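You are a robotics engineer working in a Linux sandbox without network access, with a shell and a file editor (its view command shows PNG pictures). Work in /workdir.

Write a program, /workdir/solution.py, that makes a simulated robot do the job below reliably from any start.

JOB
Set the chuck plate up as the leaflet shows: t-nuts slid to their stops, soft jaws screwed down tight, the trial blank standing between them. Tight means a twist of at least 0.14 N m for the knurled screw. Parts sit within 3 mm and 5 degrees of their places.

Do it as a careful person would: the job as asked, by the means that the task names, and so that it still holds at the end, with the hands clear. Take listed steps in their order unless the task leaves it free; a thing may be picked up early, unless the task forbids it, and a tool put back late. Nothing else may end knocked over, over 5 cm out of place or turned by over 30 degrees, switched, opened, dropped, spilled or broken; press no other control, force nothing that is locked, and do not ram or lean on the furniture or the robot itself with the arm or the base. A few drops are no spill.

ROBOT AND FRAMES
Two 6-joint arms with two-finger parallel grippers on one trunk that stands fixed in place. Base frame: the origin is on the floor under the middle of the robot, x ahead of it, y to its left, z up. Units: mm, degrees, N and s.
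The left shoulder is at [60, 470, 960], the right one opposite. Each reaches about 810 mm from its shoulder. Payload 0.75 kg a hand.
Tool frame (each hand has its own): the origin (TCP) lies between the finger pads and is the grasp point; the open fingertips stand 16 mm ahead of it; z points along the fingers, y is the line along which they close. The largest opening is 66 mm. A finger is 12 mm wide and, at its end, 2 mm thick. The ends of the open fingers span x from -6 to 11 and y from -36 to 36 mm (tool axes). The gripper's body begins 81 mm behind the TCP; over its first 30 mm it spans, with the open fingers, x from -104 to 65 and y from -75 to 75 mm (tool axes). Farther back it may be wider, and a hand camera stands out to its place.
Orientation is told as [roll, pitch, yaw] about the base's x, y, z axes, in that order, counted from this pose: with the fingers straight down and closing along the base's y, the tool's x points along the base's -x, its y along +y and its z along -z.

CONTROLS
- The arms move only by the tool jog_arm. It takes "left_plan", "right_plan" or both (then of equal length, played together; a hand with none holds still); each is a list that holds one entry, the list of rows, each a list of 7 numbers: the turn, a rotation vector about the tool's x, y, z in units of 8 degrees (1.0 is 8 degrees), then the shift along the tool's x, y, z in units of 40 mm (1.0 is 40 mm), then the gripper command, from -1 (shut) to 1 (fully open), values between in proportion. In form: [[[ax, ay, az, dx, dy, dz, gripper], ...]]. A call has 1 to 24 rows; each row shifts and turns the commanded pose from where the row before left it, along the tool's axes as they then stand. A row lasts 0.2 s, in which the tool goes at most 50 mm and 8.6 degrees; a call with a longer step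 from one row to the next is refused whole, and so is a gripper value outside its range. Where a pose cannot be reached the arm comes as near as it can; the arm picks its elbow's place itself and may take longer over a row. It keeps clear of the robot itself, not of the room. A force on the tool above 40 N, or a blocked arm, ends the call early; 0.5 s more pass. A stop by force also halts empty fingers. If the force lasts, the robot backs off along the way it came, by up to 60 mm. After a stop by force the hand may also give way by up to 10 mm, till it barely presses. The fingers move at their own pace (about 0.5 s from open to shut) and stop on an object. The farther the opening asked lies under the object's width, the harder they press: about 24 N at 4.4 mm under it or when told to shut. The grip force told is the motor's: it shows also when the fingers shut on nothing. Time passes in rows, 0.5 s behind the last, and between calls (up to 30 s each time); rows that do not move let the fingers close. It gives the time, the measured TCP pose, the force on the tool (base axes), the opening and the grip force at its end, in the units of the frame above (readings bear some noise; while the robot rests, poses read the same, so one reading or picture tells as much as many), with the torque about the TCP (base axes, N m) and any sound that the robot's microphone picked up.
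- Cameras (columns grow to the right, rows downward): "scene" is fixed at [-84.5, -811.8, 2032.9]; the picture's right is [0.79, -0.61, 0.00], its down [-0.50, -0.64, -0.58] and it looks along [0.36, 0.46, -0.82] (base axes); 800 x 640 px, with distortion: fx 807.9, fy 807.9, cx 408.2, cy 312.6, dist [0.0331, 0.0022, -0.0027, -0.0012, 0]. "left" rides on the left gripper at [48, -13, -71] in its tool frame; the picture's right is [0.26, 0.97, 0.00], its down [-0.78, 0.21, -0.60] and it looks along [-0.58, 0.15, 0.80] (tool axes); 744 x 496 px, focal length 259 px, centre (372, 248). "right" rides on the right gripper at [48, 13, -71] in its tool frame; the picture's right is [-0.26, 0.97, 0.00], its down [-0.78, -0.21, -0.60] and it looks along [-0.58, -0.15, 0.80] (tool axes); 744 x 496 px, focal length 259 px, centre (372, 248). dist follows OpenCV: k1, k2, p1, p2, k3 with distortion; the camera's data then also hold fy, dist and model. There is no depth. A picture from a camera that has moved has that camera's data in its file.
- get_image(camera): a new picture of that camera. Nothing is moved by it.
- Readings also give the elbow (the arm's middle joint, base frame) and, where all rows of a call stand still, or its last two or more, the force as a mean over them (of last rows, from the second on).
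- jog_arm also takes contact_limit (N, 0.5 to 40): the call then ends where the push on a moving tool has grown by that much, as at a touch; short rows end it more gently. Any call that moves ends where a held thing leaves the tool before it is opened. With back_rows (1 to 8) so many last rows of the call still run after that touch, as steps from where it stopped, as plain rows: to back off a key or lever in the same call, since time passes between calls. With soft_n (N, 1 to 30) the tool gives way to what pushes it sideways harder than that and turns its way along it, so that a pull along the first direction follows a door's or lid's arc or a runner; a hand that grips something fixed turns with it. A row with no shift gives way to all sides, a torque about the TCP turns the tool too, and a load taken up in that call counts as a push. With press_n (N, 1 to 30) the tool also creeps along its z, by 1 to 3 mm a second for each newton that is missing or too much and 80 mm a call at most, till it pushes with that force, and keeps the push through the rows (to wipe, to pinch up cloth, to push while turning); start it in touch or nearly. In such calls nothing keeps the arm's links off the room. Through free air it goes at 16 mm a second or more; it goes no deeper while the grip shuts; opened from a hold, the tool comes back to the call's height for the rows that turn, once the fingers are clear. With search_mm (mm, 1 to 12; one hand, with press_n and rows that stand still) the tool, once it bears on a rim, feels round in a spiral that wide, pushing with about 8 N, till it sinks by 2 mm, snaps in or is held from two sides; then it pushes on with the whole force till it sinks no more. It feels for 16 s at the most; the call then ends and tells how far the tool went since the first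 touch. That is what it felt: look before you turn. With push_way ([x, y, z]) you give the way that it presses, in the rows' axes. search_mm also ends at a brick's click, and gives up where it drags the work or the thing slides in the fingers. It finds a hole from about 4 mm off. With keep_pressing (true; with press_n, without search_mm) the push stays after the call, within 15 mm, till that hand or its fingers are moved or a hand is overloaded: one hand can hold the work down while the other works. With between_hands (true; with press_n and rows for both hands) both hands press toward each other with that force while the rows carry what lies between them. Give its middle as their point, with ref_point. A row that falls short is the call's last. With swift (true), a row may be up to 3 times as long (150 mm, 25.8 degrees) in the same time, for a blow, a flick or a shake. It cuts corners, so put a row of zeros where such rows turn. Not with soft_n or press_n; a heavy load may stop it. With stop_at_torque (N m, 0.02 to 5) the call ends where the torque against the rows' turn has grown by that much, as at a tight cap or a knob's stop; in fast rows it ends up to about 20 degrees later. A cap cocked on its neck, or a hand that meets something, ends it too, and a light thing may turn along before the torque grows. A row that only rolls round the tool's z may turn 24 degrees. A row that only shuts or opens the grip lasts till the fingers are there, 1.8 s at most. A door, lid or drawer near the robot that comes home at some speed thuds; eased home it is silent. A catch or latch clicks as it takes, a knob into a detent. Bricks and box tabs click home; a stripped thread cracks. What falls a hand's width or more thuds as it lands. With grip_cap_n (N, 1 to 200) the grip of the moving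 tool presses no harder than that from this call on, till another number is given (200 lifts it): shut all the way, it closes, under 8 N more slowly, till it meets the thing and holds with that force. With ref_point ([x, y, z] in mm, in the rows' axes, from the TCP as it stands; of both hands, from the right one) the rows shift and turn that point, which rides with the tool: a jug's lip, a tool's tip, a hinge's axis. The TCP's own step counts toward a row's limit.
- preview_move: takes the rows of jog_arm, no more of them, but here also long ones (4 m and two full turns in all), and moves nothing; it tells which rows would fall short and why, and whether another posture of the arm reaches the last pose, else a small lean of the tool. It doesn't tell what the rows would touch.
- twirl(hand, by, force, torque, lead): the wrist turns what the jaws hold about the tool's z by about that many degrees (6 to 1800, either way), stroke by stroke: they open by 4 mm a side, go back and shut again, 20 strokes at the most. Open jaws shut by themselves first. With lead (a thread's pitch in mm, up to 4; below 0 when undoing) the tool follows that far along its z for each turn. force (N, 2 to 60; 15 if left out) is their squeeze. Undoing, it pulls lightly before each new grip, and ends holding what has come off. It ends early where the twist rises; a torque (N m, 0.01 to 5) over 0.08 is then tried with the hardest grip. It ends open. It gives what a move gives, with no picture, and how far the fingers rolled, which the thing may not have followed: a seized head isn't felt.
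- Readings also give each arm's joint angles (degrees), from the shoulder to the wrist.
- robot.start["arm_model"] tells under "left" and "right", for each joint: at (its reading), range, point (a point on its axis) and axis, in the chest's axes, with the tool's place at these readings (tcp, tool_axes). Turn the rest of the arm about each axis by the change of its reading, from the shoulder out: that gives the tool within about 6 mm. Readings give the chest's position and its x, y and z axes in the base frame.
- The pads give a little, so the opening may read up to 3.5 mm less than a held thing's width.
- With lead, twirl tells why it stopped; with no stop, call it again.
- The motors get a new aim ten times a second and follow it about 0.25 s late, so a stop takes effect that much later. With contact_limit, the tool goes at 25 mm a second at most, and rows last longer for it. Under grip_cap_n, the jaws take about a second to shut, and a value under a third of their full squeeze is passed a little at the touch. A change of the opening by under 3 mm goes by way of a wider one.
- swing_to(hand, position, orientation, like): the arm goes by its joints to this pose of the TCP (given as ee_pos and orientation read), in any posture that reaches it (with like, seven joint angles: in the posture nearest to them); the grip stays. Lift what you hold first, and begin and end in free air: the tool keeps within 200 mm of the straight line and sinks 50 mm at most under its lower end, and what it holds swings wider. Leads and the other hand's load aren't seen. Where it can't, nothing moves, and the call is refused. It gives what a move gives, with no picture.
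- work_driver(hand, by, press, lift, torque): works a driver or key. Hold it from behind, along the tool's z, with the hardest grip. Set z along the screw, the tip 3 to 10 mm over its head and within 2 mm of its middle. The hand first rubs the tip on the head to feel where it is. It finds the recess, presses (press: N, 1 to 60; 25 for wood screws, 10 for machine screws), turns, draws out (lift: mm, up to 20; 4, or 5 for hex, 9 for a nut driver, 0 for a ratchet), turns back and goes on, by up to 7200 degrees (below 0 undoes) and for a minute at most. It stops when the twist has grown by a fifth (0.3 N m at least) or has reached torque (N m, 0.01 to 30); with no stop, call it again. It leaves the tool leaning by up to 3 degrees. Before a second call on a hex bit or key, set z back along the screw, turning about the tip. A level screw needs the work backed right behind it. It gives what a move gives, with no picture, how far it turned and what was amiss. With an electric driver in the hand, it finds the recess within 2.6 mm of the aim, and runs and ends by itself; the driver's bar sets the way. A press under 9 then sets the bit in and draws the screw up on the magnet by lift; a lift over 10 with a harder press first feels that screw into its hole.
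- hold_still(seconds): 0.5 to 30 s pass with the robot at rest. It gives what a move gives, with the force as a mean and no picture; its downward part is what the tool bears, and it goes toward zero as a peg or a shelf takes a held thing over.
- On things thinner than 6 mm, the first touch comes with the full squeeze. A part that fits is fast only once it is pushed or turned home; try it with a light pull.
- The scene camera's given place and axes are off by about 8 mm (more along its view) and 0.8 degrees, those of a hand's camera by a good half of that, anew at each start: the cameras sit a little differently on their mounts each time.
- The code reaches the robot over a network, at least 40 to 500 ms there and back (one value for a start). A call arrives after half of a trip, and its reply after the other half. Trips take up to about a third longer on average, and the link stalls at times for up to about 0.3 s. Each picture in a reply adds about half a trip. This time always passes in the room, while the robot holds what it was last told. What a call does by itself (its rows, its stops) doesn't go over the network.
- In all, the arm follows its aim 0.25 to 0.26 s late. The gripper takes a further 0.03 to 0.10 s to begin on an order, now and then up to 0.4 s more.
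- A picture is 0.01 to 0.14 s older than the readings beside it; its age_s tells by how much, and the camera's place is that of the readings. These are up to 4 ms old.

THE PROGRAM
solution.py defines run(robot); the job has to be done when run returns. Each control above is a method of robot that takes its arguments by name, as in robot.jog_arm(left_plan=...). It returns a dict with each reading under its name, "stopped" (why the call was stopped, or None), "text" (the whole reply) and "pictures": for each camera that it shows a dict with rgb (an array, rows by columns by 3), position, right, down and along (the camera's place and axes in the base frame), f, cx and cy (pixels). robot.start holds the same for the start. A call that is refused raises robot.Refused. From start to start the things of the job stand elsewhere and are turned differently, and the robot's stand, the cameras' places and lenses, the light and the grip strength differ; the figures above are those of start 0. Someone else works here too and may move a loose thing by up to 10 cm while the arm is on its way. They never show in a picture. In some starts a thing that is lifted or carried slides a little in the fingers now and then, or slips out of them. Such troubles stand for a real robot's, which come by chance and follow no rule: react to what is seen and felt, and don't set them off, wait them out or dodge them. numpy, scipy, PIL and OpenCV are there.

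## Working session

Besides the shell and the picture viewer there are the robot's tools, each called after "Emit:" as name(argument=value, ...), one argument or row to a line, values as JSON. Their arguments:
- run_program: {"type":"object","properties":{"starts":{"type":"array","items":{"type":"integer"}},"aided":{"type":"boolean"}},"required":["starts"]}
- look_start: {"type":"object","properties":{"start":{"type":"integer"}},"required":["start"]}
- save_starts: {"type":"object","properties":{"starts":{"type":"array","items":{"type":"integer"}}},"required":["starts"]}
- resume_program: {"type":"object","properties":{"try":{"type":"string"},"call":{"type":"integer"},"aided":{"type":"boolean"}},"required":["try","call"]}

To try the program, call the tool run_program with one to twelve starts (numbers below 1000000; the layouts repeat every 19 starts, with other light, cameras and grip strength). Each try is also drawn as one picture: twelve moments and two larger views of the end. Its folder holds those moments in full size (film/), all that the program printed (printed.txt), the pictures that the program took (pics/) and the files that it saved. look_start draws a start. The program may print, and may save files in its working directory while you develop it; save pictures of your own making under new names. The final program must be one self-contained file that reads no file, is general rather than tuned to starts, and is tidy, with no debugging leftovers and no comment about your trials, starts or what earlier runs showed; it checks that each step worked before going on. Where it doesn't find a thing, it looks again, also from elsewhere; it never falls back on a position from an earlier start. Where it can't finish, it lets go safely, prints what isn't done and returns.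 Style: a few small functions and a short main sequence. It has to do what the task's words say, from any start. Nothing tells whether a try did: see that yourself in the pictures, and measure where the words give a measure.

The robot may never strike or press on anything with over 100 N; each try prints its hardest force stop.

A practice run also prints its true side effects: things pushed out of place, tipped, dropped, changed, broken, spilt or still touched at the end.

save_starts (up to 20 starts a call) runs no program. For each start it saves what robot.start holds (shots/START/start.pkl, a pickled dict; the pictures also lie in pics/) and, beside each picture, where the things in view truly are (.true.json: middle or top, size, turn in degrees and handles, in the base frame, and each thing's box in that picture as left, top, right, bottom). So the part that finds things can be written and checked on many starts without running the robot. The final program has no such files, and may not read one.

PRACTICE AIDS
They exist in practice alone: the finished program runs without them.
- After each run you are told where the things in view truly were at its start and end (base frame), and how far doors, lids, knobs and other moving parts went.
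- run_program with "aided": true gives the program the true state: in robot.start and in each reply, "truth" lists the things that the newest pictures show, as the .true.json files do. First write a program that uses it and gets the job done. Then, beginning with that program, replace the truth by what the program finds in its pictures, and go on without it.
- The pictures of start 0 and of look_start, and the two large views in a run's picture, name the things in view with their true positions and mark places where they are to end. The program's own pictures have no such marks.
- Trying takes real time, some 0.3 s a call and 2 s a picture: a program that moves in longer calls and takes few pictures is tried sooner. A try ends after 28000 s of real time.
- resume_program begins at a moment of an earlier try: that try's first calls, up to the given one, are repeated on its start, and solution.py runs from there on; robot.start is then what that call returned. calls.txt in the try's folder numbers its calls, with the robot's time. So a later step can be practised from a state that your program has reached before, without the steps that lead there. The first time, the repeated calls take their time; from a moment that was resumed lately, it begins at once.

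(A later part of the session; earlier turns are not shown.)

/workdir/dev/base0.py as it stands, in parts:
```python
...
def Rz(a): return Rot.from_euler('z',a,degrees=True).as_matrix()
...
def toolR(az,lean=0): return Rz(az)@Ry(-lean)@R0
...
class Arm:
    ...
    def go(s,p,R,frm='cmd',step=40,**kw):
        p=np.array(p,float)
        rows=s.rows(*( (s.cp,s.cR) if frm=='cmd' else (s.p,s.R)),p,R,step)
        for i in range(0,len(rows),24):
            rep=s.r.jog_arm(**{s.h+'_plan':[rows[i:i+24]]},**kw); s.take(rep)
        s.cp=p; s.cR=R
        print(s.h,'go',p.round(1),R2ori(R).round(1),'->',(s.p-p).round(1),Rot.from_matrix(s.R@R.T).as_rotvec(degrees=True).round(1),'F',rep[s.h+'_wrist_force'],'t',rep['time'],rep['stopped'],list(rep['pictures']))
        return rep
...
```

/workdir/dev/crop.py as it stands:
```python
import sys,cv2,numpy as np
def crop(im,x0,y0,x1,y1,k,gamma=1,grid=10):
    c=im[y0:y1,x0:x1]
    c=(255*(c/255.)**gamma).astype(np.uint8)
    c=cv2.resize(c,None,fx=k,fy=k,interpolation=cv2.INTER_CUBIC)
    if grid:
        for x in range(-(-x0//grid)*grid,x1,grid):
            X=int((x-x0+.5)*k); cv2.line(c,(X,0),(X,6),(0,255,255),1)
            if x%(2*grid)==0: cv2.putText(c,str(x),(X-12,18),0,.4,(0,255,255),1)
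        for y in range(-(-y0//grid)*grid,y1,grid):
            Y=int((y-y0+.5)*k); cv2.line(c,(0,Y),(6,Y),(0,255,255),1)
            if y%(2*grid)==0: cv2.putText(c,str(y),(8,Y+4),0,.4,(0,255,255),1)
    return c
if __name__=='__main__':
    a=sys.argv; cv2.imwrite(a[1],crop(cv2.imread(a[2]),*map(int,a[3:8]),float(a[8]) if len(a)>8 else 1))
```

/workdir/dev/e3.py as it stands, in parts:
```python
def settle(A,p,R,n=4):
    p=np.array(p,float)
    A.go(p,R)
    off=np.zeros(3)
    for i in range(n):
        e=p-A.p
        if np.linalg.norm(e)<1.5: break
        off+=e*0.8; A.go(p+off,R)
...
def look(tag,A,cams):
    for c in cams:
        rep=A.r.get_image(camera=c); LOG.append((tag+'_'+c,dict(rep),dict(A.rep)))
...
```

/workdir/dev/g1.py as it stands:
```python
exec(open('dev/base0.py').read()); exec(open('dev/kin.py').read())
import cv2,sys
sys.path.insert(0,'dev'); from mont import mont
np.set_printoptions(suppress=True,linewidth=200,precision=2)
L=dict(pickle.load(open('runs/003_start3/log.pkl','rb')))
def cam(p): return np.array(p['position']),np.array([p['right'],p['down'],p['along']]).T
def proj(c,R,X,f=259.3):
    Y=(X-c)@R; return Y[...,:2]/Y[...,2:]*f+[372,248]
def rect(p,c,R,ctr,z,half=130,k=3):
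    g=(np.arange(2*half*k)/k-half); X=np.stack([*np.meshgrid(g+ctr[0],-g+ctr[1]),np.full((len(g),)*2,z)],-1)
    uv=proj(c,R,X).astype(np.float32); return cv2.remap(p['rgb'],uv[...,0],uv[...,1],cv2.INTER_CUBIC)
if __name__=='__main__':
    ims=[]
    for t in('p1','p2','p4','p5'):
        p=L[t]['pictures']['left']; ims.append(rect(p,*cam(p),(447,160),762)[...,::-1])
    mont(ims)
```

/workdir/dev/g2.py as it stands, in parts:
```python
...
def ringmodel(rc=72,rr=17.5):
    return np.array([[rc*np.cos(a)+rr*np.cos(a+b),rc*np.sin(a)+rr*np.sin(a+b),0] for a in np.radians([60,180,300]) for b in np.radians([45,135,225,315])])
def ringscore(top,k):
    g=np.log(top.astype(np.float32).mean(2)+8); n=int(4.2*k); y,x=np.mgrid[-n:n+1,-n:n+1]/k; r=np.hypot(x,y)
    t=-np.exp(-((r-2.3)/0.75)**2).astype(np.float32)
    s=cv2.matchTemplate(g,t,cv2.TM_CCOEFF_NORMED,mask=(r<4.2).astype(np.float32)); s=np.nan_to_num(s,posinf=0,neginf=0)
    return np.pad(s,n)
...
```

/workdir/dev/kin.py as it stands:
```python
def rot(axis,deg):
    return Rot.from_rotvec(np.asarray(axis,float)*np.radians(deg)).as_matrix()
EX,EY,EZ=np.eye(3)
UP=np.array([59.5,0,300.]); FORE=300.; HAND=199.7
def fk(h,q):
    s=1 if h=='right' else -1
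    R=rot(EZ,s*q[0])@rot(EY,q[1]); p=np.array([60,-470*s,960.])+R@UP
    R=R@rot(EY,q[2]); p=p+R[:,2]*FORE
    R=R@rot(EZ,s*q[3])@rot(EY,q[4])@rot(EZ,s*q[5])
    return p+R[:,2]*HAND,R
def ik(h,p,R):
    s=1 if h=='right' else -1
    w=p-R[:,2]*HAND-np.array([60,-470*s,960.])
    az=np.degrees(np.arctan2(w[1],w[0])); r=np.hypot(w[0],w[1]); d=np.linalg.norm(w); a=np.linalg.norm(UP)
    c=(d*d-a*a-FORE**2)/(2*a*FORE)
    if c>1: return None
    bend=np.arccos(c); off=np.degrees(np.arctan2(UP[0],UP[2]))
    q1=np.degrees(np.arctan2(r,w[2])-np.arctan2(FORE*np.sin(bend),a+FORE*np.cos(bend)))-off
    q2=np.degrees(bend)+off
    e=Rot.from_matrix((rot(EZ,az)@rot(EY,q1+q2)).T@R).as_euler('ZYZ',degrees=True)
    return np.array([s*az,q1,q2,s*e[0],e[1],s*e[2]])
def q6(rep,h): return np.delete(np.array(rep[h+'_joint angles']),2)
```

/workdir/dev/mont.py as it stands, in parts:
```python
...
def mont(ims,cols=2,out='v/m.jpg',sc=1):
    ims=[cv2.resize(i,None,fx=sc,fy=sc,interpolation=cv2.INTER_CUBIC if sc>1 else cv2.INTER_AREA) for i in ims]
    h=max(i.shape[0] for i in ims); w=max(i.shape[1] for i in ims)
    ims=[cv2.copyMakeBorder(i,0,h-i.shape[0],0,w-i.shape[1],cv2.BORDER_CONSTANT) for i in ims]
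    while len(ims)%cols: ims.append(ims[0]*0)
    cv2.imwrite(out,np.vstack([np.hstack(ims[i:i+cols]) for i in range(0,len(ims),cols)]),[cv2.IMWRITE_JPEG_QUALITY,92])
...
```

Emit:
run_program(
  starts=[3],
  aided=true,
)

```text
start 3: the program ran to its end; ended at 67 s after 65 calls; force stops 0; side effects: none; picture: runs/005_start3/film.png
truly, at the start (base frame, mm): bare chuck plate middle [447.0, 160.0, 761.0], turned -17.0 degrees; t-nut middle [341.0, 447.0, 754.0], turned -48.0 degrees; soft jaw middle [395.0, -26.0, 757.0], turned 157.0 degrees; t-nut middle [346.0, 385.0, 754.0], turned -30.0 degrees; soft jaw middle [401.0, -152.0, 757.0], turned -154.0 degrees; t-nut middle [406.0, 391.0, 754.0], turned -9.0 degrees; soft jaw middle [337.0, -276.0, 757.0], turned 145.0 degrees; trial blank middle [506.0, -34.0, 777.0], turned 77.0 degrees; knurled screw middle [491.0, 450.0, 765.0], turned -90.0 degrees; knurled screw middle [491.0, 400.0, 765.0], turned -90.0 degrees; knurled screw middle [492.0, 350.0, 765.0], turned -90.0 degrees; screw holder middle [491.0, 400.0, 751.0], turned -90.0 degrees; leaflet middle [753.0, 219.0, 873.0], turned -76.0 degrees
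truly, at the end (base frame, mm): bare chuck plate middle [447.0, 160.0, 761.0], turned -17.0 degrees; t-nut middle [341.0, 447.0, 754.0], turned -48.0 degrees; soft jaw middle [395.0, -26.0, 757.0], turned 157.0 degrees; t-nut middle [346.0, 385.0, 754.0], turned -30.0 degrees; soft jaw middle [400.0, -150.0, 757.0], turned -151.0 degrees; t-nut middle [406.0, 391.0, 754.0], turned -9.0 degrees; soft jaw middle [337.0, -276.0, 757.0], turned 145.0 degrees; trial blank middle [506.0, -34.0, 777.0], turned 77.0 degrees; knurled screw middle [491.0, 450.0, 765.0], turned -90.0 degrees; knurled screw middle [491.0, 400.0, 765.0], turned -90.0 degrees; knurled screw middle [492.0, 350.0, 765.0], turned -90.0 degrees; screw holder middle [491.0, 400.0, 751.0], turned -90.0 degrees; leaflet middle [753.0, 219.0, 873.0], turned -76.0 degrees
428.5 211.5 815. ] [  0.   0. -77.] -> [ 3.8 -1.3  5.4] [-0.4 -0.6  0.1] F [0.8, 0.5, 1.1] t 44.8 None []
left go [425.5 212.5 810.7] [  0.   0. -77.] -> [ 4.3 -1.   4.2] [-0.4 -0.6  0. ] F [0.2, 0.0, 0.9] t 45.6 None []
left go [428.5 211.5 786. ] [  0.   0. -77.] -> [ 2.3 -0.7  5.4] [-0.3 -0.5  0. ] F [0.3, -0.2, 0.1] t 46.5 None []
left go [426.7 212.  781.7] [  0.   0. -77.] -> [ 3.9 -1.   5.4] [-0.4 -0.6  0. ] F [1.0, 0.0, 1.7] t 47.2 None []
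left go [425.  212.4 780.8] [  0.   0. -77.] -> [ 4.9 -1.4  5. ] [-0.4 -0.6 -0.1] F [0.2, 0.4, 0.8] t 48.0 None []
grip 45.9 23.3 [4.8, -1.7, 1.2]
left go [425.  222.4 780.8] [  0.   0. -77.] -> [ 9.1 -9.5  4.8] [-1.  -1.6 -0.2] F [11.1, -8.9, 1.1] t 50.6 None []
left go [425.  232.4 780.8] [  0.   0. -77.] -> [  8.4 -18.5   4.7] [-1.7 -2.1 -0.5] F [16.0, -15.0, -0.2] t 51.8 None []
left go [425.  242.4 780.8] [  0.   0. -77.] -> [  7.1 -23.8   4.9] [-2.  -2.3 -0.7] F [18.4, -17.7, -0.3] t 53.0 None []
left go [425.  252.4 780.8] [  0.   0. -77.] -> [  5.3 -26.7   5. ] [-2.1 -2.2 -0.9] F [15.4, -19.5, -0.5] t 54.2 None []
left go [425.  262.4 780.8] [  0.   0. -77.] -> [  3.3 -27.5   4.8] [-2.  -2.  -1.1] F [12.9, -16.5, 0.6] t 55.3 None []
left go [425.  272.4 780.8] [  0.   0. -77.] -> [  1.1 -26.5   4.2] [-1.7 -1.6 -1.1] F [7.5, -12.2, -0.1] t 56.5 None []
left go [425.  282.4 780.8] [  0.   0. -77.] -> [ -0.5 -28.9   3.5] [-1.6 -1.5 -2.3] F [8.4, -14.2, 1.1] t 57.7 None []
left go [425.  292.4 780.8] [  0.   0. -77.] -> [ -0.9 -36.5   3.4] [-2.  -1.8 -1.9] F [12.3, -19.3, -1.0] t 58.8 None []
left go [425.  292.4 780.8] [  0.   0. -69.] -> [ -5.  -20.6   0. ] [-0.8 -0.4 -2.4] F [0.8, -2.1, -0.2] t 59.9 None []
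[-0.02, -0.04, 0.03]
left go [425.  292.4 780.8] [  0.   0. -61.] -> [ 1.7 -1.4 -0.9] [-0.1 -0.  -7.7] F [0.2, 0.9, 0.7] t 60.7 stopped in row 1 (left hand): the held thing left the tool; the commanded pose is now the measured one []
[0.07, 0.07, 0.02]
left go [425.  292.4 780.8] [  0.   0. -53.] -> [ 2.9 -2.2 -0.9] [-0.3 -0.4 -8.4] F [0.6, -0.9, -0.2] t 61.6 None []
[0.04, 0.04, -0.03]
left go [425.  292.4 780.8] [  0.   0. -45.] -> [ 3.  -1.9 -0.9] [-0.2 -0.5 -8.6] F [0.1, -0.2, -0.2] t 62.6 None []
[0.01, -0.02, -0.03]
left go [425.  292.4 780.8] [  0.   0. -37.] -> [ 3.3 -1.1 -0.6] [-0.2 -0.5 -7.9] F [-0.4, 0.8, -1.4] t 63.6 None []
[-0.04, -0.04, 0.07]
grip 65.9 0.0 [-0.5, 0.4, -0.8]
left go [425.  292.4 900.8] [  0.   0. -37.] -> [-1.8  0.8 -9.6] [-0.   0.7 -8.1] F [0.1, 0.1, -1.4] t 66.4 None []
```

```bash
cd /workdir; grep -n "grip\|force" runs/005_start3/printed.txt | head -12; python3 - <<'EOF'
import pickle,sys,cv2,numpy as np
sys.path.insert(0,'dev'); from mont import mont
L=pickle.load(open('runs/005_start3/log.pkl','rb'))
print([l[0] for l in L])
ims=[list(l[1]['pictures'].values())[0]['rgb'][...,::-1] for l in L]
mont(ims[:6]); mont(ims[6:10],out='v/m2.jpg')
EOF
```

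```text
7:grip 35.1 23.6 [-1.0, -2.4, 3.9]
12:left_wrist_force: [-0.9, 0.7, -0.6]
13:left_mean force: [-0.5, 0.26, -0.22]
16:left_grasp_force: 0.0
21:right_wrist_force: [0.6, 0.9, -4.1]
22:right_mean force: [0.17, 0.41, -3.05]
25:right_grasp_force: 23.2
41:grip 65.9 0.1 [0.8, 0.1, 0.2]
55:grip 45.9 23.3 [4.8, -1.7, 1.2]
74:grip 65.9 0.0 [-0.5, 0.4, -0.8]
['j0_right', 'j1_right', 'j2_right', 'ju0_left', 'ju1_left', 'ju2_left', 'slot0_right', 'slot1_right', 'slot2_right', 'd0_left', 'd1_left', 'd2_left', 'd3_left', 'd4_left', 'd4_scene']
```

View /workdir/v/m.jpg

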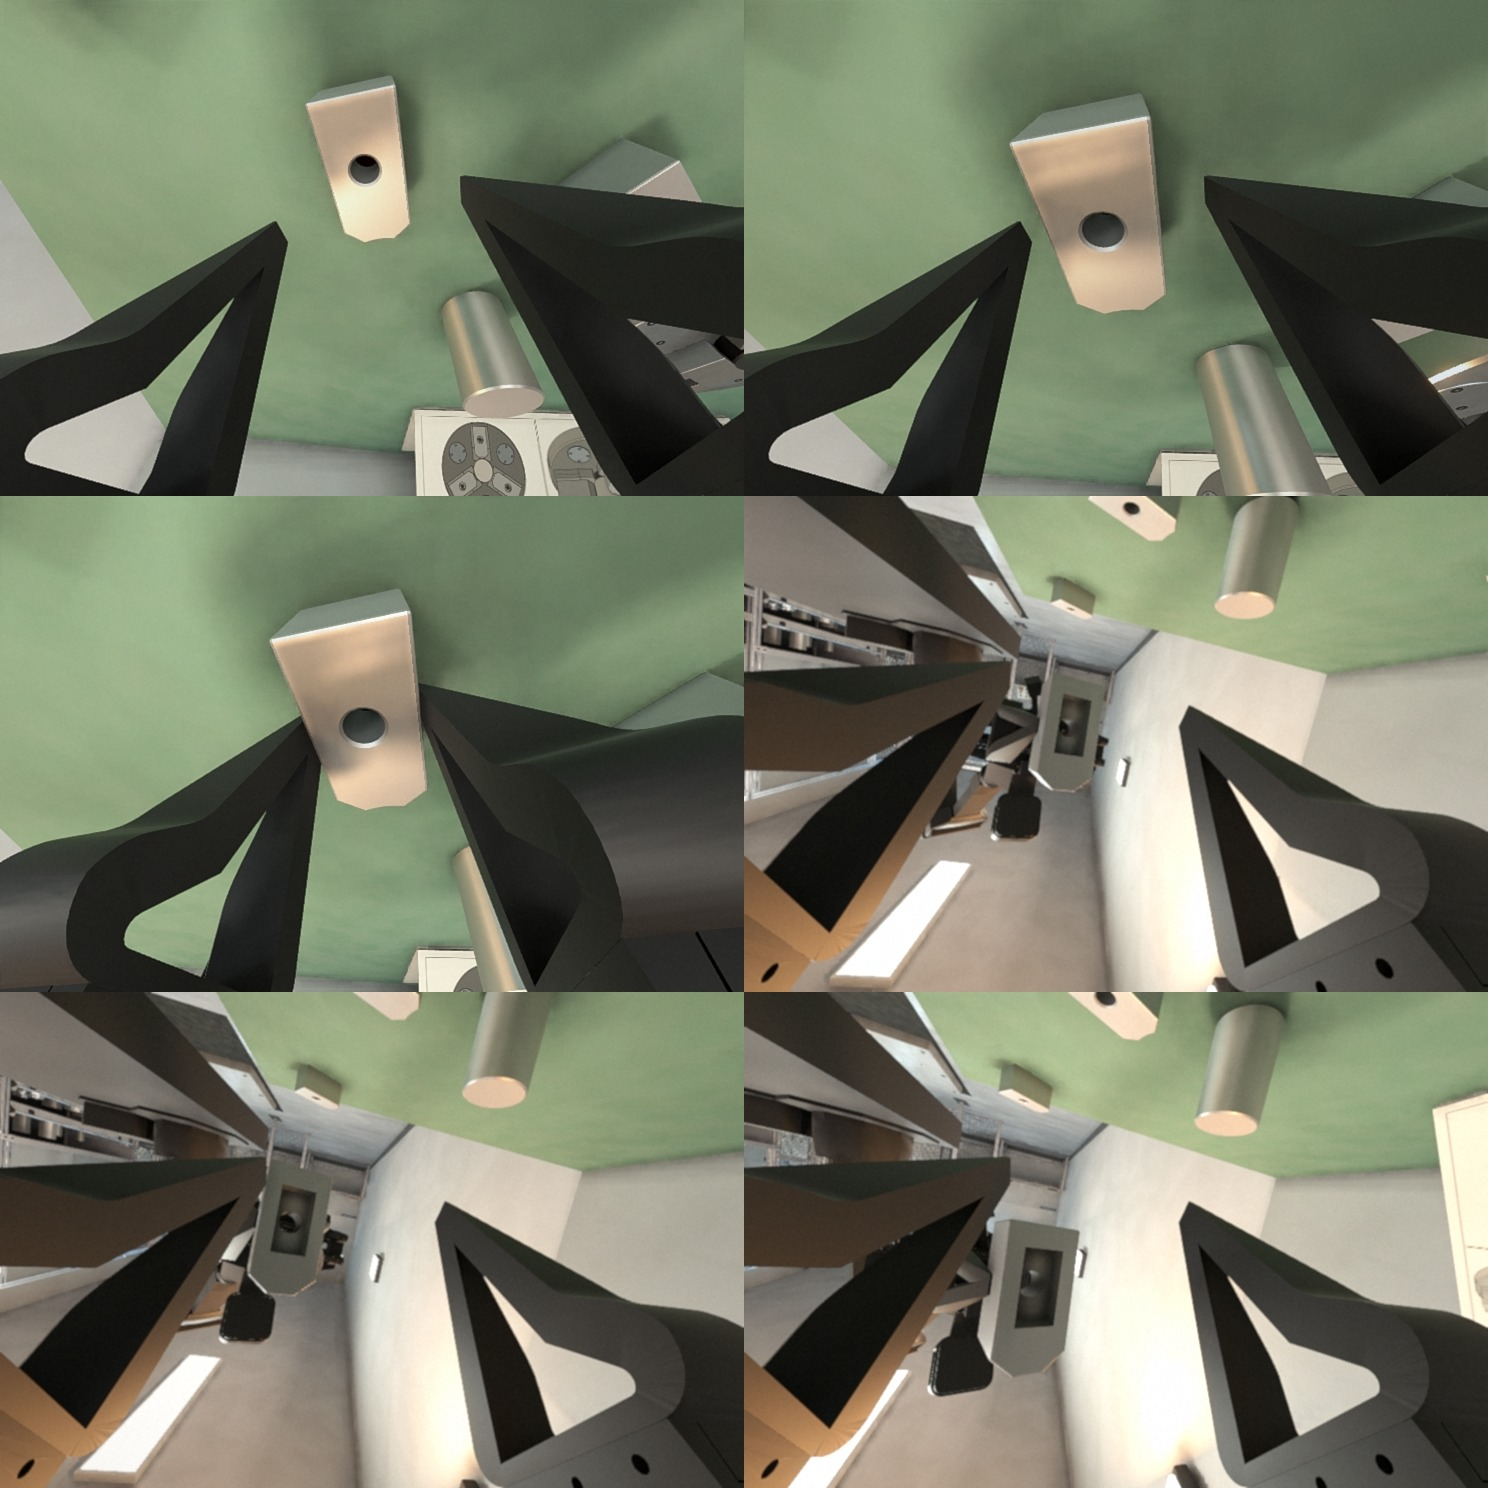

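View /workdir/v/m2.jpg

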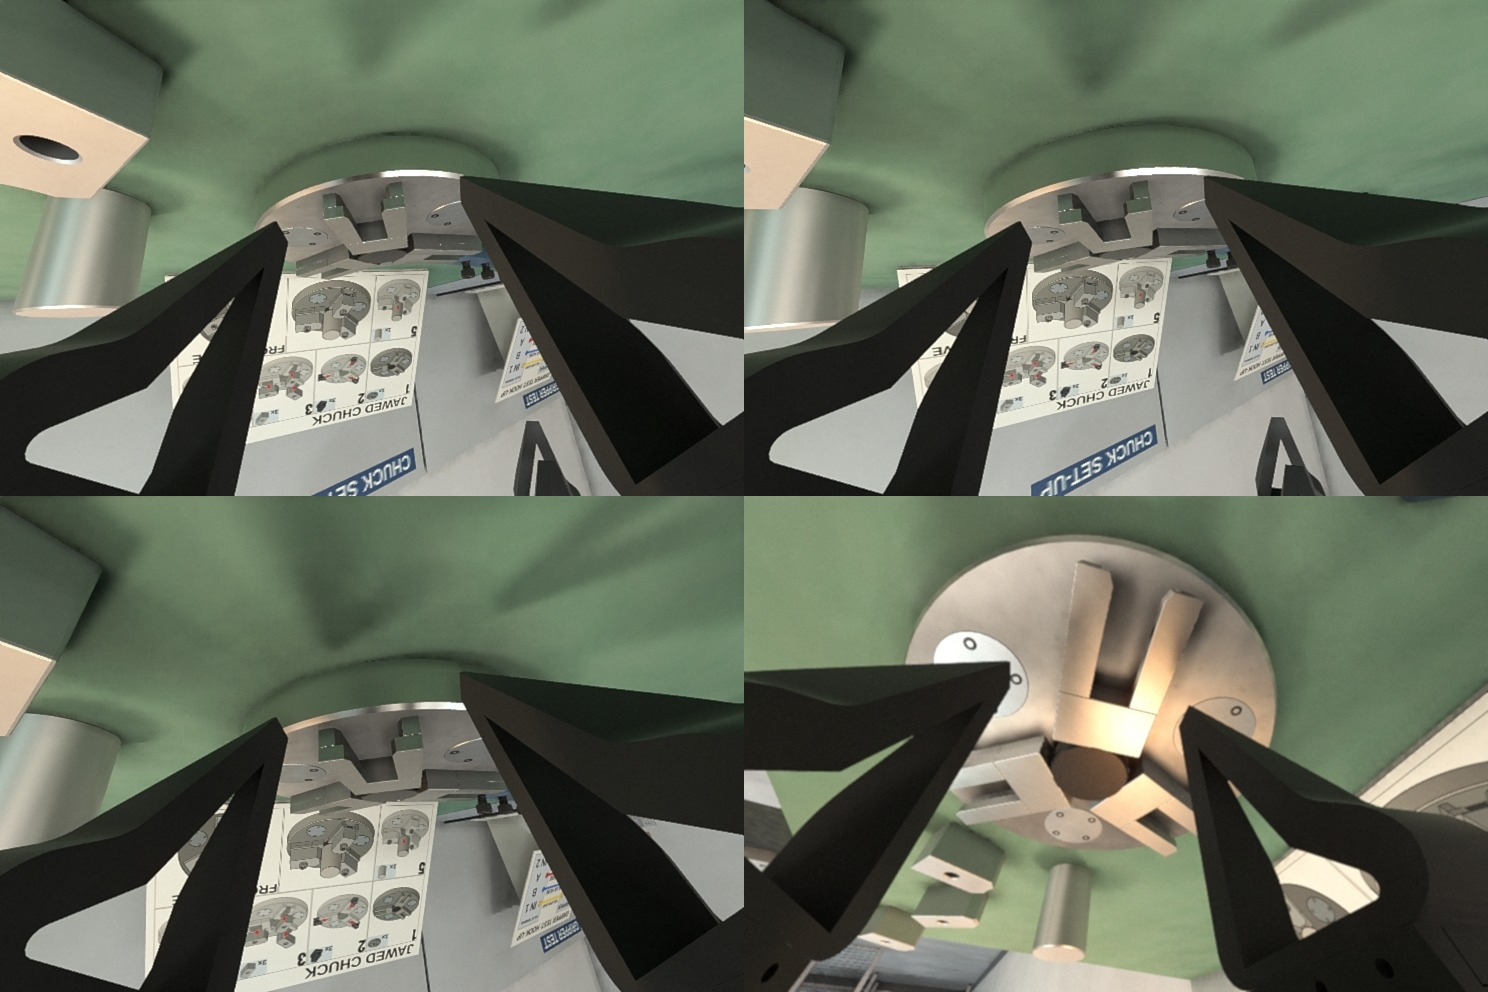

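```bash
cd /workdir; python3 - <<'EOF'
import pickle,sys,cv2,numpy as np
sys.path.insert(0,'dev'); from mont import mont; from crop import crop
L={l[0]:list(l[1]['pictures'].values())[0]['rgb'][...,::-1].copy() for l in pickle.load(open('runs/005_start3/log.pkl','rb'))}
mont([crop(L['slot2_right'],300,190,450,320,5),crop(L['ju2_left'],220,220,370,390,4,.7),crop(L['d0_left'],300,50,480,230,4),crop(L['j2_right'],260,180,440,330,4)])
EOF
```

```text
(no output)
```

View /workdir/v/m.jpg

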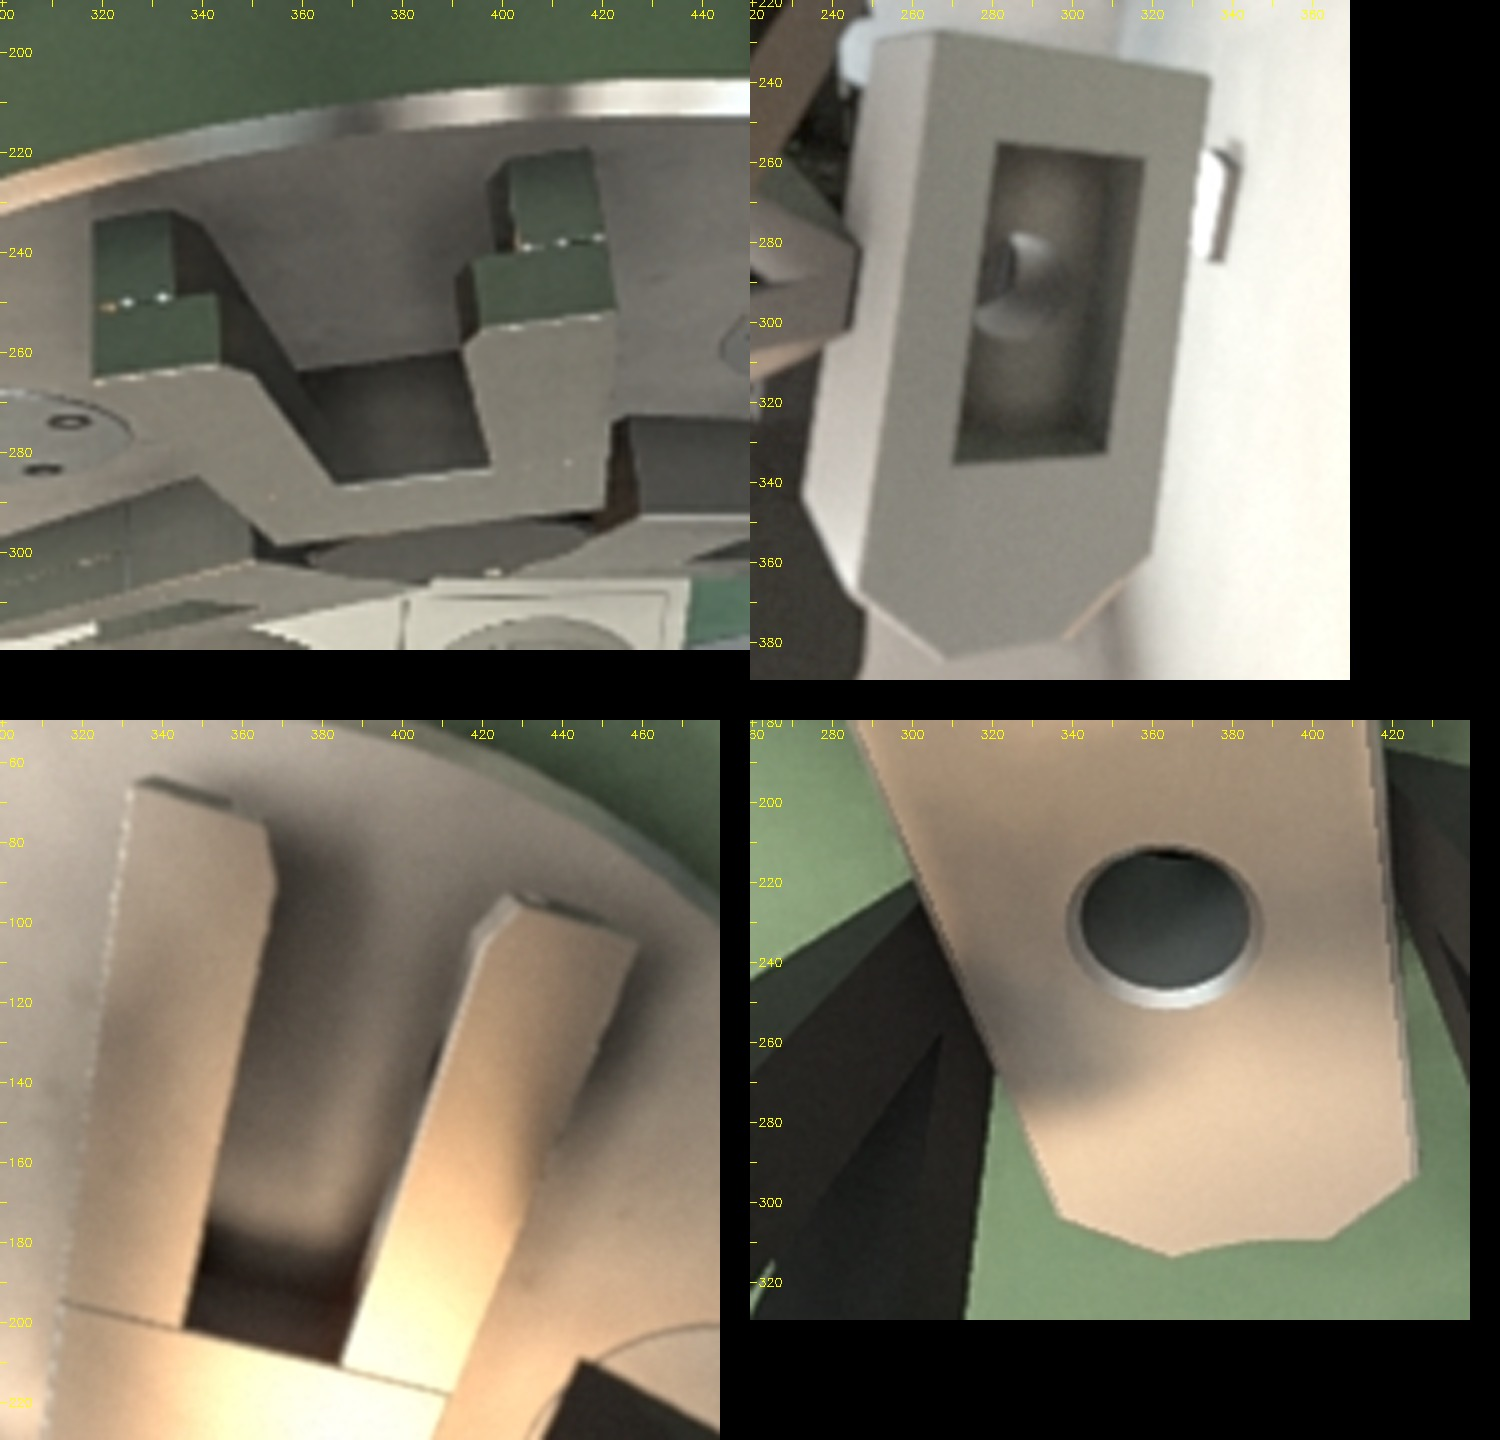

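```bash
cd /workdir; cat > dev/g3.py <<'EOF'
exec(open('dev/g2.py').read().split("obs={}")[0])
from crop import crop
L2={l[0]:l[1] for l in pickle.load(open('runs/005_start3/log.pkl','rb'))}
PIC={t:L[t]['pictures']['left'] for t in('p1','p2','p3','p4','p5')}
PIC.update({t:list(L2[t]['pictures'].values())[0] for t in('slot2_right','slot1_right','d0_left','d4_left','d1_left')})
obs={}
for t,p in PIC.items():
    c,R=cam(p); k=3; top=rect(p,c,R,(447,160),762); s=ringscore(top,k)
    ys,xs=np.nonzero((s==ndi.maximum_filter(s,15))&(s>.8)&(top.mean(2)>40))
    P=[]
    for y,x in zip(ys,xs):
        dx=(s[y,x+1]-s[y,x-1])/2/(2*s[y,x]-s[y,x+1]-s[y,x-1]); dy=(s[y+1,x]-s[y-1,x])/2/(2*s[y,x]-s[y+1,x]-s[y-1,x])
        P.append([(x+dx)/k-130+447,-((y+dy)/k-130)+160,762])
    if not P: P=[[0,0,0]]
    P=np.array(P); M=ringmodel()@Rz(-17).T+[447,160,762]
    d=np.linalg.norm(P[:,None]-M,axis=2); ok=d.min(1)<13; ids=d.argmin(1)[ok]
    obs[t]=(c,R,ids,proj(c,R,P[ok])); print(t,len(P),ids)
names='rr H W r0 r1 r2 w wm Wm hl rc Wi'.split(); x0=[17,18,23,22,47,97,9.5,11.5,15.5,10,92,13.5]
def pts(g):
    rr,H,W,r0,r1,r2,w,wm,Wm,hl,rc,Wi=g
    man={'slot2_right':(2,(300,190),5,[((r2,W,0),(92,222)),((r2,Wm,0),(168,210)),((r2,wm,hl),(218,294)),((r2,Wm,hl),(175,298)),((r2,wm,H),(220,363)),((r2,W,H),(93,383)),((rc,w,H),(255,373)),((r1,w,H),(335,486)),((r0,W,H),(277,545)),
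      ((r2,-W,0),(591,148)),((r2,-Wm,0),(508,159)),((rc,-Wi,0),(488,180)),((r2,-Wm,hl),(513,250)),((r2,-wm,hl),(474,257)),((r2,-wm,H),(482,331)),((r2,-W,H),(617,313)),((rc,-w,H),(463,350)),((rc,-w,hl),(455,277)),((r1,-w,H),(491,468)),((r0,-W,H),(606,508))]),
     'd0_left':(1,(300,50-180),4,[((r2,W,H),(134,783)),((r2,wm,H),(264,821)),((rc,w,H),(277,884)),((r1,w,H),(183,1329)),((r1,W,H),(62,1301)),((r1,-w,H),(342,1366)),((r1,-W,H),(450,1393)),((r2,-W,H),(637,944)),((r2,-wm,H),(522,906)),((rc,-w,H),(485,944))]),
     'p5':(None,(100,0),3,[])}
    out={}
    for t,(k,o,s,l) in man.items():
        if l: out[t]=(np.array([a for a,b in l])@Rz(120*k).T,np.array([b for a,b in l])/s+o-.5)
    return out
W0=lambda X:X@Rz(-17).T+[447,160,762]
use=[t for t in obs if len(obs[t][2])>=4 or t in('slot2_right','d0_left')]
def cams(x): return {t:(obs[t][0]+x[12+6*i:15+6*i],Rot.from_rotvec(x[15+6*i:18+6*i],degrees=True).as_matrix()@obs[t][1]) for i,t in enumerate(use)}
def res(x):
    cs=cams(x); M=W0(ringmodel(72,x[0])); P=pts(x[:12])
    return np.concatenate([3*(proj(*cs[t],M[obs[t][2]])-obs[t][3]).ravel() for t in use]+[(proj(*cs[t],W0(X))-uv).ravel() for t,(X,uv) in P.items()])
r=least_squares(res,np.r_[x0,np.zeros(6*len(use))],loss='soft_l1',f_scale=.5); print(dict(zip(names,r.x.round(2).tolist())),r.fun.std()); print(use);print(r.x[12:].reshape(-1,6)); print(r.fun[-60:])
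cs=cams(r.x); rr,H,W,r0,r1,r2,w,wm,Wm,hl,rc,Wi=r.x[:12]
ims=[]
for t in('p4','p5','slot2_right','d0_left'):
    im=cv2.resize(PIC[t]['rgb'][:360,100:560,::-1],None,fx=2,fy=2,interpolation=cv2.INTER_CUBIC)
    def dots(X,col):
        for u in (proj(*cs[t],W0(X))-[100,0]+.5)*2-.5: cv2.circle(im,(int(u[0]*16),int(u[1]*16)),8,col,-1,cv2.LINE_AA,4)
    a=np.radians(np.arange(0,360,4)); C=lambda r,z:np.c_[r*np.cos(a),r*np.sin(a),a*0+z]
    dots(C(104,0),(0,0,255)); dots(C(106,-2),(255,0,0)); dots(C(106,-24),(255,0,255)); dots(C(22,H)[::3],(0,255,255))
    for k in range(3):
        o=np.array([(r0,W,H),(r2,W,H),(r2,wm,H),(rc,w,H),(r1,w,H),(r1,-w,H),(rc,-w,H),(r2,-wm,H),(r2,-W,H),(r0,-W,H),(r0,W,H)])
        dots(np.concatenate([np.linspace(p,q,6) for p,q in zip(o,o[1:])])@Rz(120*k).T,(0,0,255))
    ims.append(im)
mont(ims)
EOF
python3 dev/g3.py
```

```text
p1 9 [ 0  1  3  2  6  5  9 10  8]
p2 8 [ 0  1  2  6  5  9 10  8]
p3 4 [0 1 9 8]
p4 9 [ 7  2  6  4  5  9 10  8 11]
p5 6 [1 7 2 6 4 5]
slot2_right 1 []
slot1_right 1 []
d0_left 4 [ 0  7  9 10]
d4_left 6 [0 1 3 7 2 4]
d1_left 1 [7]
{'rr': 16.98, 'H': 15.55, 'W': 22.65, 'r0': 19.1, 'r1': 47.98, 'r2': 95.9, 'w': 9.36, 'wm': 11.45, 'Wm': 15.28, 'hl': 8.8, 'rc': 92.16, 'Wi': 13.48} 0.25511413125964677
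['p1', 'p2', 'p3', 'p4', 'p5', 'slot2_right', 'd0_left', 'd4_left']
[[  4.97   7.63  -2.58  -1.08   1.37  -0.78]
 [  6.37   7.04  -2.43  -0.94   1.55  -0.58]
 [  5.27   7.93  -2.87  -1.04   1.07  -0.46]
 [  7.69   8.22  -3.19  -1.86   1.95  -0.8 ]
 [  5.71   7.93  -2.    -0.05   1.06   0.09]
 [  1.76   3.7  -10.26  -1.08  -2.8    4.04]
 [  8.27   1.86  -3.54  -0.79   1.06  -0.22]
 [  7.48   5.6   -3.53  -1.39   1.01  -0.58]]
[ 0.1  -0.28  0.52 -0.16 -0.45 -0.24 -0.29  0.13 -0.18  0.44  0.14 -0.24 -0.46  0.47  0.3   0.29  0.28 -0.1  -0.27 -0.01 -0.42  0.24  0.04  0.36  1.18  0.16  0.1  -0.01  0.39 -0.17  0.19 -0.12 -0.05
 -0.44 -0.18 -0.09  0.2   0.13 -1.16 -0.21 -0.17  0.24  0.33  1.05  0.37 -0.31 -0.45 -0.11  0.06 -0.22  0.08  0.26  0.6   0.09  0.5  -0.51 -0.34 -0.26 -0.63  0.25]
```

View /workdir/v/m.jpg

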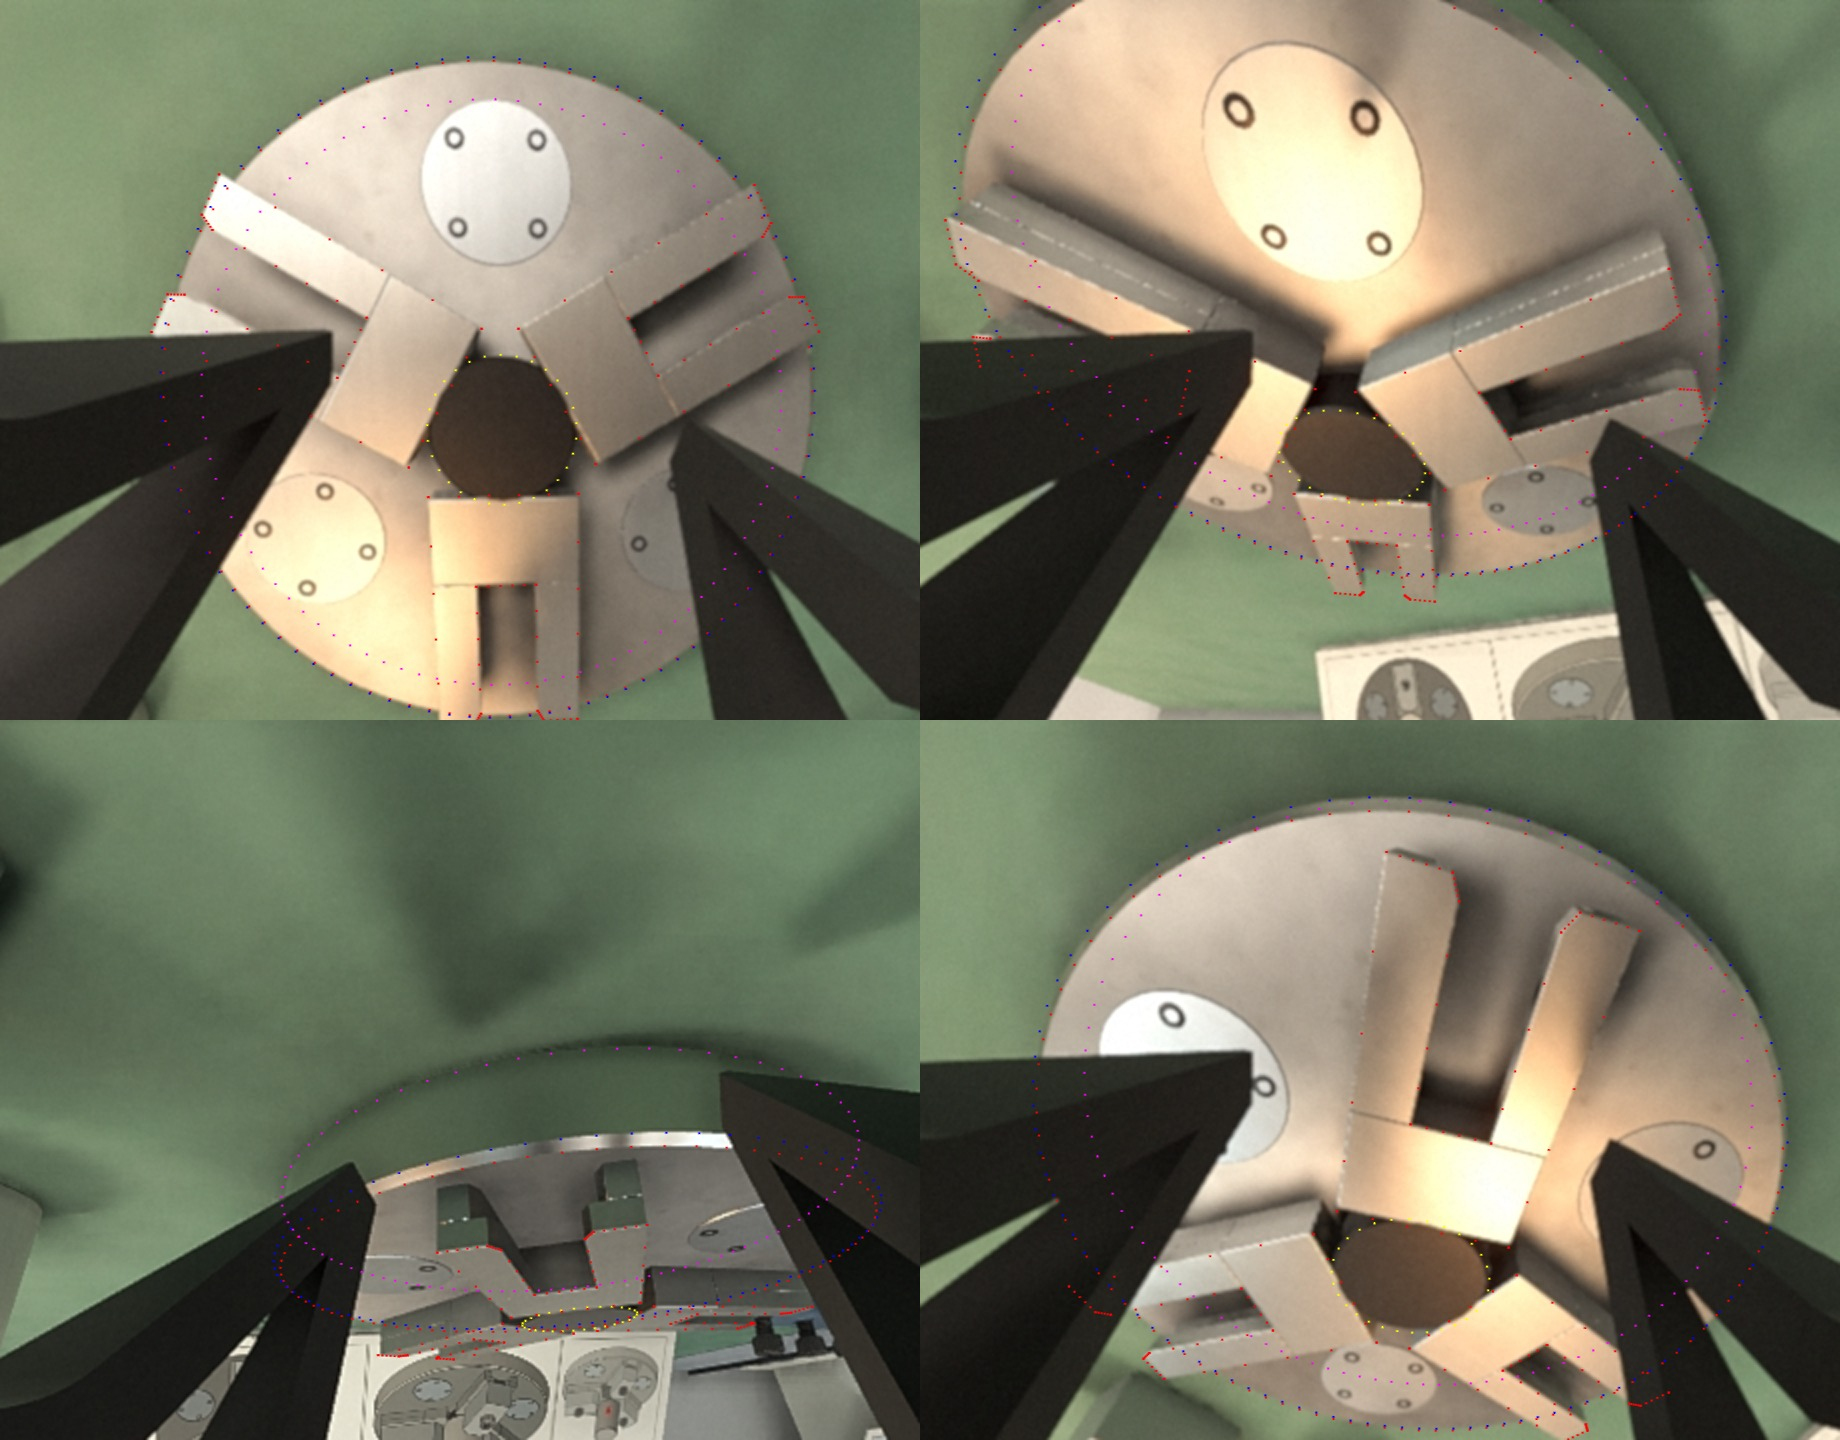

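```bash
cd /workdir; cat > dev/reach.py <<'EOF'
exec(open('dev/base0.py').read()); exec(open('dev/kin.py').read())
import json
def lean_needed(h,p,az,lim=595):
    s=np.array([60,470 if h=='left' else -470,960.]); best=99
    for a in az:
        for le in range(0,70):
            R=toolR(a,le)
            if np.linalg.norm(p-R[:,2]*212-s)<lim: best=min(best,le); break
    return best
for s in range(19):
    T=json.load(open(f'shots/{s}/pics/000_scene.true.json'))['things']
    pl=[t for t in T if 'plate' in t['name']][0]; c=np.array(pl['centre']); out=[]
    for k in range(3):
        a=(pl['yaw']+120*k)%360; u=np.array([np.cos(np.radians(a)),np.sin(np.radians(a)),0])
        o=f'{a:4.0f}:'
        for h in('left','right'):
            P=lambda r,z:np.r_[(c+u*r)[:2],z]
            sh=np.array([60,470 if h=='left' else -470]); d=P(66,0)[:2]-sh; az=np.degrees(np.arctan2(d[1],d[0]))
            o+=' %s n%2d/%2d j%2d/%2d s%2d'%(h[0].upper(),max(lean_needed(h,P(r,786),[a,a+180]) for r in(120,80)),max(lean_needed(h,P(r,786),[a+90,a-90]) for r in (120,80)),lean_needed(h,P(66,810),[a,a+180]),lean_needed(h,P(66,810),[a+90,a-90]),lean_needed(h,P(66,825),[az]))
        out.append(o)
    print('%2d'%s,' |'.join(out).replace('99','--'))
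EOF
python3 dev/reach.py
```

```text
 0  180: L n 8/ 7 j12/12 s 9 R n22/18 j27/23 s17 | 300: L n--/-- j43/-- s41 R n--/25 j--/26 s26 |  60: L n--/18 j--/19 s19 R n--/-- j55/-- s52
 1    0: L n33/-- j17/30 s15 R n--/-- j--/-- s-- | 120: L n 0/ 0 j 0/ 0 s 0 R n--/-- j--/-- s67 | 240: L n23/ 6 j12/ 3 s 3 R n25/-- j30/-- s29
 2  180: L n 0/ 0 j 0/ 0 s 0 R n30/15 j35/18 s16 | 300: L n22/-- j 8/-- s 8 R n--/18 j--/20 s19 |  60: L n 0/ 0 j 0/ 0 s 0 R n--/-- j47/-- s47
 3  343: L n 5/16 j 0/ 0 s 0 R n--/-- j--/57 s51 | 103: L n 0/ 0 j 0/ 0 s 0 R n--/-- j--/-- s67 | 223: L n 0/ 0 j 0/ 0 s 0 R n20/-- j25/-- s24
 4  301: L n55/-- j34/-- s34 R n--/ 6 j--/ 7 s 8 |  61: L n--/ 9 j--/10 s10 R n49/-- j30/-- s30 | 181: L n 1/ 1 j 6/ 5 s 4 R n 0/ 0 j 0/ 0 s 0
 5  301: L n20/-- j 6/32 s 6 R n--/19 j--/20 s20 |  61: L n 0/ 0 j 0/ 0 s 0 R n--/-- j48/-- s48 | 181: L n 0/ 0 j 0/ 0 s 0 R n31/16 j35/19 s16
 6   37: L n--/13 j--/ 8 s 9 R n--/-- j51/-- s49 | 157: L n 0/ 0 j 0/ 0 s 0 R n--/22 j--/23 s23 | 277: L n39/-- j23/34 s19 R n21/16 j26/20 s16
 7  180: L n 0/ 0 j 0/ 0 s 0 R n19/10 j24/13 s12 | 300: L n25/-- j10/-- s10 R n--/14 j--/16 s15 |  60: L n 0/ 0 j 0/ 0 s 0 R n--/-- j42/-- s42
 8  180: L n 0/ 0 j 0/ 0 s 0 R n54/33 j60/38 s28 | 300: L n52/-- j32/-- s30 R n--/35 j--/36 s36 |  60: L n--/10 j--/11 s11 R n--/-- j--/-- s--
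 9  180: L n 0/ 0 j 0/ 0 s 0 R n--/-- j--/-- s56 | 300: L n29/-- j14/35 s13 R n--/-- j--/-- s66 |  60: L n 0/ 0 j 0/ 0 s 0 R n--/-- j--/-- s--
10  341: L n48/-- j30/-- s27 R n--/53 j--/37 s32 | 101: L n 0/ 0 j 0/ 0 s 0 R n--/-- j--/59 s36 | 221: L n--/10 j--/ 9 s10 R n 1/ 4 j 5/-- s 6
11  180: L n 0/ 0 j 0/ 0 s 0 R n 0/ 0 j 0/ 0 s 1 | 300: L n36/-- j20/-- s20 R n16/ 4 j22/ 5 s 6 |  60: L n 0/ 0 j 0/ 0 s 0 R n48/-- j29/-- s29
12  180: L n 0/ 0 j 0/ 0 s 0 R n19/10 j24/13 s12 | 300: L n25/-- j10/-- s10 R n--/14 j--/16 s15 |  60: L n 0/ 0 j 0/ 0 s 0 R n--/-- j42/-- s42
13  318: L n20/-- j 5/-- s 6 R n--/29 j--/29 s29 |  78: L n 0/ 0 j 0/ 0 s 0 R n--/-- j60/-- s52 | 198: L n 0/ 0 j 0/ 0 s 0 R n17/19 j21/26 s16
14  113: L n 0/ 0 j 0/ 0 s 0 R n--/-- j--/-- s-- | 233: L n 0/ 0 j 0/ 0 s 0 R n31/-- j36/-- s36 | 353: L n29/-- j15/43 s14 R n--/-- j--/-- s--
15  180: L n 0/ 0 j 0/ 0 s 0 R n33/20 j38/24 s19 | 300: L n36/-- j20/-- s20 R n--/24 j--/25 s25 |  60: L n 0/ 0 j 0/ 0 s 0 R n--/-- j55/-- s54
16  256: L n 1/ 1 j 0/ 0 s 0 R n 7/19 j11/36 s11 |  16: L n 2/ 1 j 0/ 0 s 0 R n--/-- j--/-- s45 | 136: L n 0/ 0 j 0/ 0 s 0 R n--/41 j--/34 s32
17  180: L n 0/ 0 j 0/ 0 s 0 R n 0/ 0 j 0/ 0 s 0 | 300: L n26/-- j12/-- s12 R n 0/ 0 j 0/ 0 s 0 |  60: L n 0/ 0 j 0/ 0 s 0 R n36/-- j20/-- s21
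18  180: L n 0/ 0 j 0/ 0 s 0 R n--/52 j--/58 s40 | 300: L n39/-- j23/-- s21 R n--/49 j--/51 s48 |  60: L n--/ 4 j--/ 4 s 4 R n--/-- j--/-- s--
```

```bash
cd /workdir; python3 - <<'EOF'
s=open('dev/e3.py').read().split('def run')[0]
s+='''
def run(robot):
    L=Arm(robot,'left')
    C=np.array([447,160,0.]); a=np.radians(103); u=np.array([np.cos(a),np.sin(a),0]); v=np.array([-u[1],u[0],0])
    L.g=-1
    P=C+u*80-v*45-[5,7,0]
    L.go(P+[0,0,880],toolR(-30)); settle(L,P+[0,0,815],toolR(-30))
    settle(L,P+[0,0,790],toolR(-30))
    for i in range(14):
        r=L.go(L.cp+v*8,toolR(-30),step=4)
        if i%3==2: r2=robot.get_image(camera='left'); print([ (t['centre'],t['yaw']) for t in r2['truth'] if 'plate' in t['name']])
        if r['stopped']: break
    L.go(L.p-v*15,L.cR); L.go(L.cp+[0,0,120],L.cR); look('d4',L,['left','scene'])
'''
open('dev/e4.py','w').write(s)
EOF
cat dev/base0.py dev/kin.py dev/e4.py > solution.py
```

```text
(no output)
```

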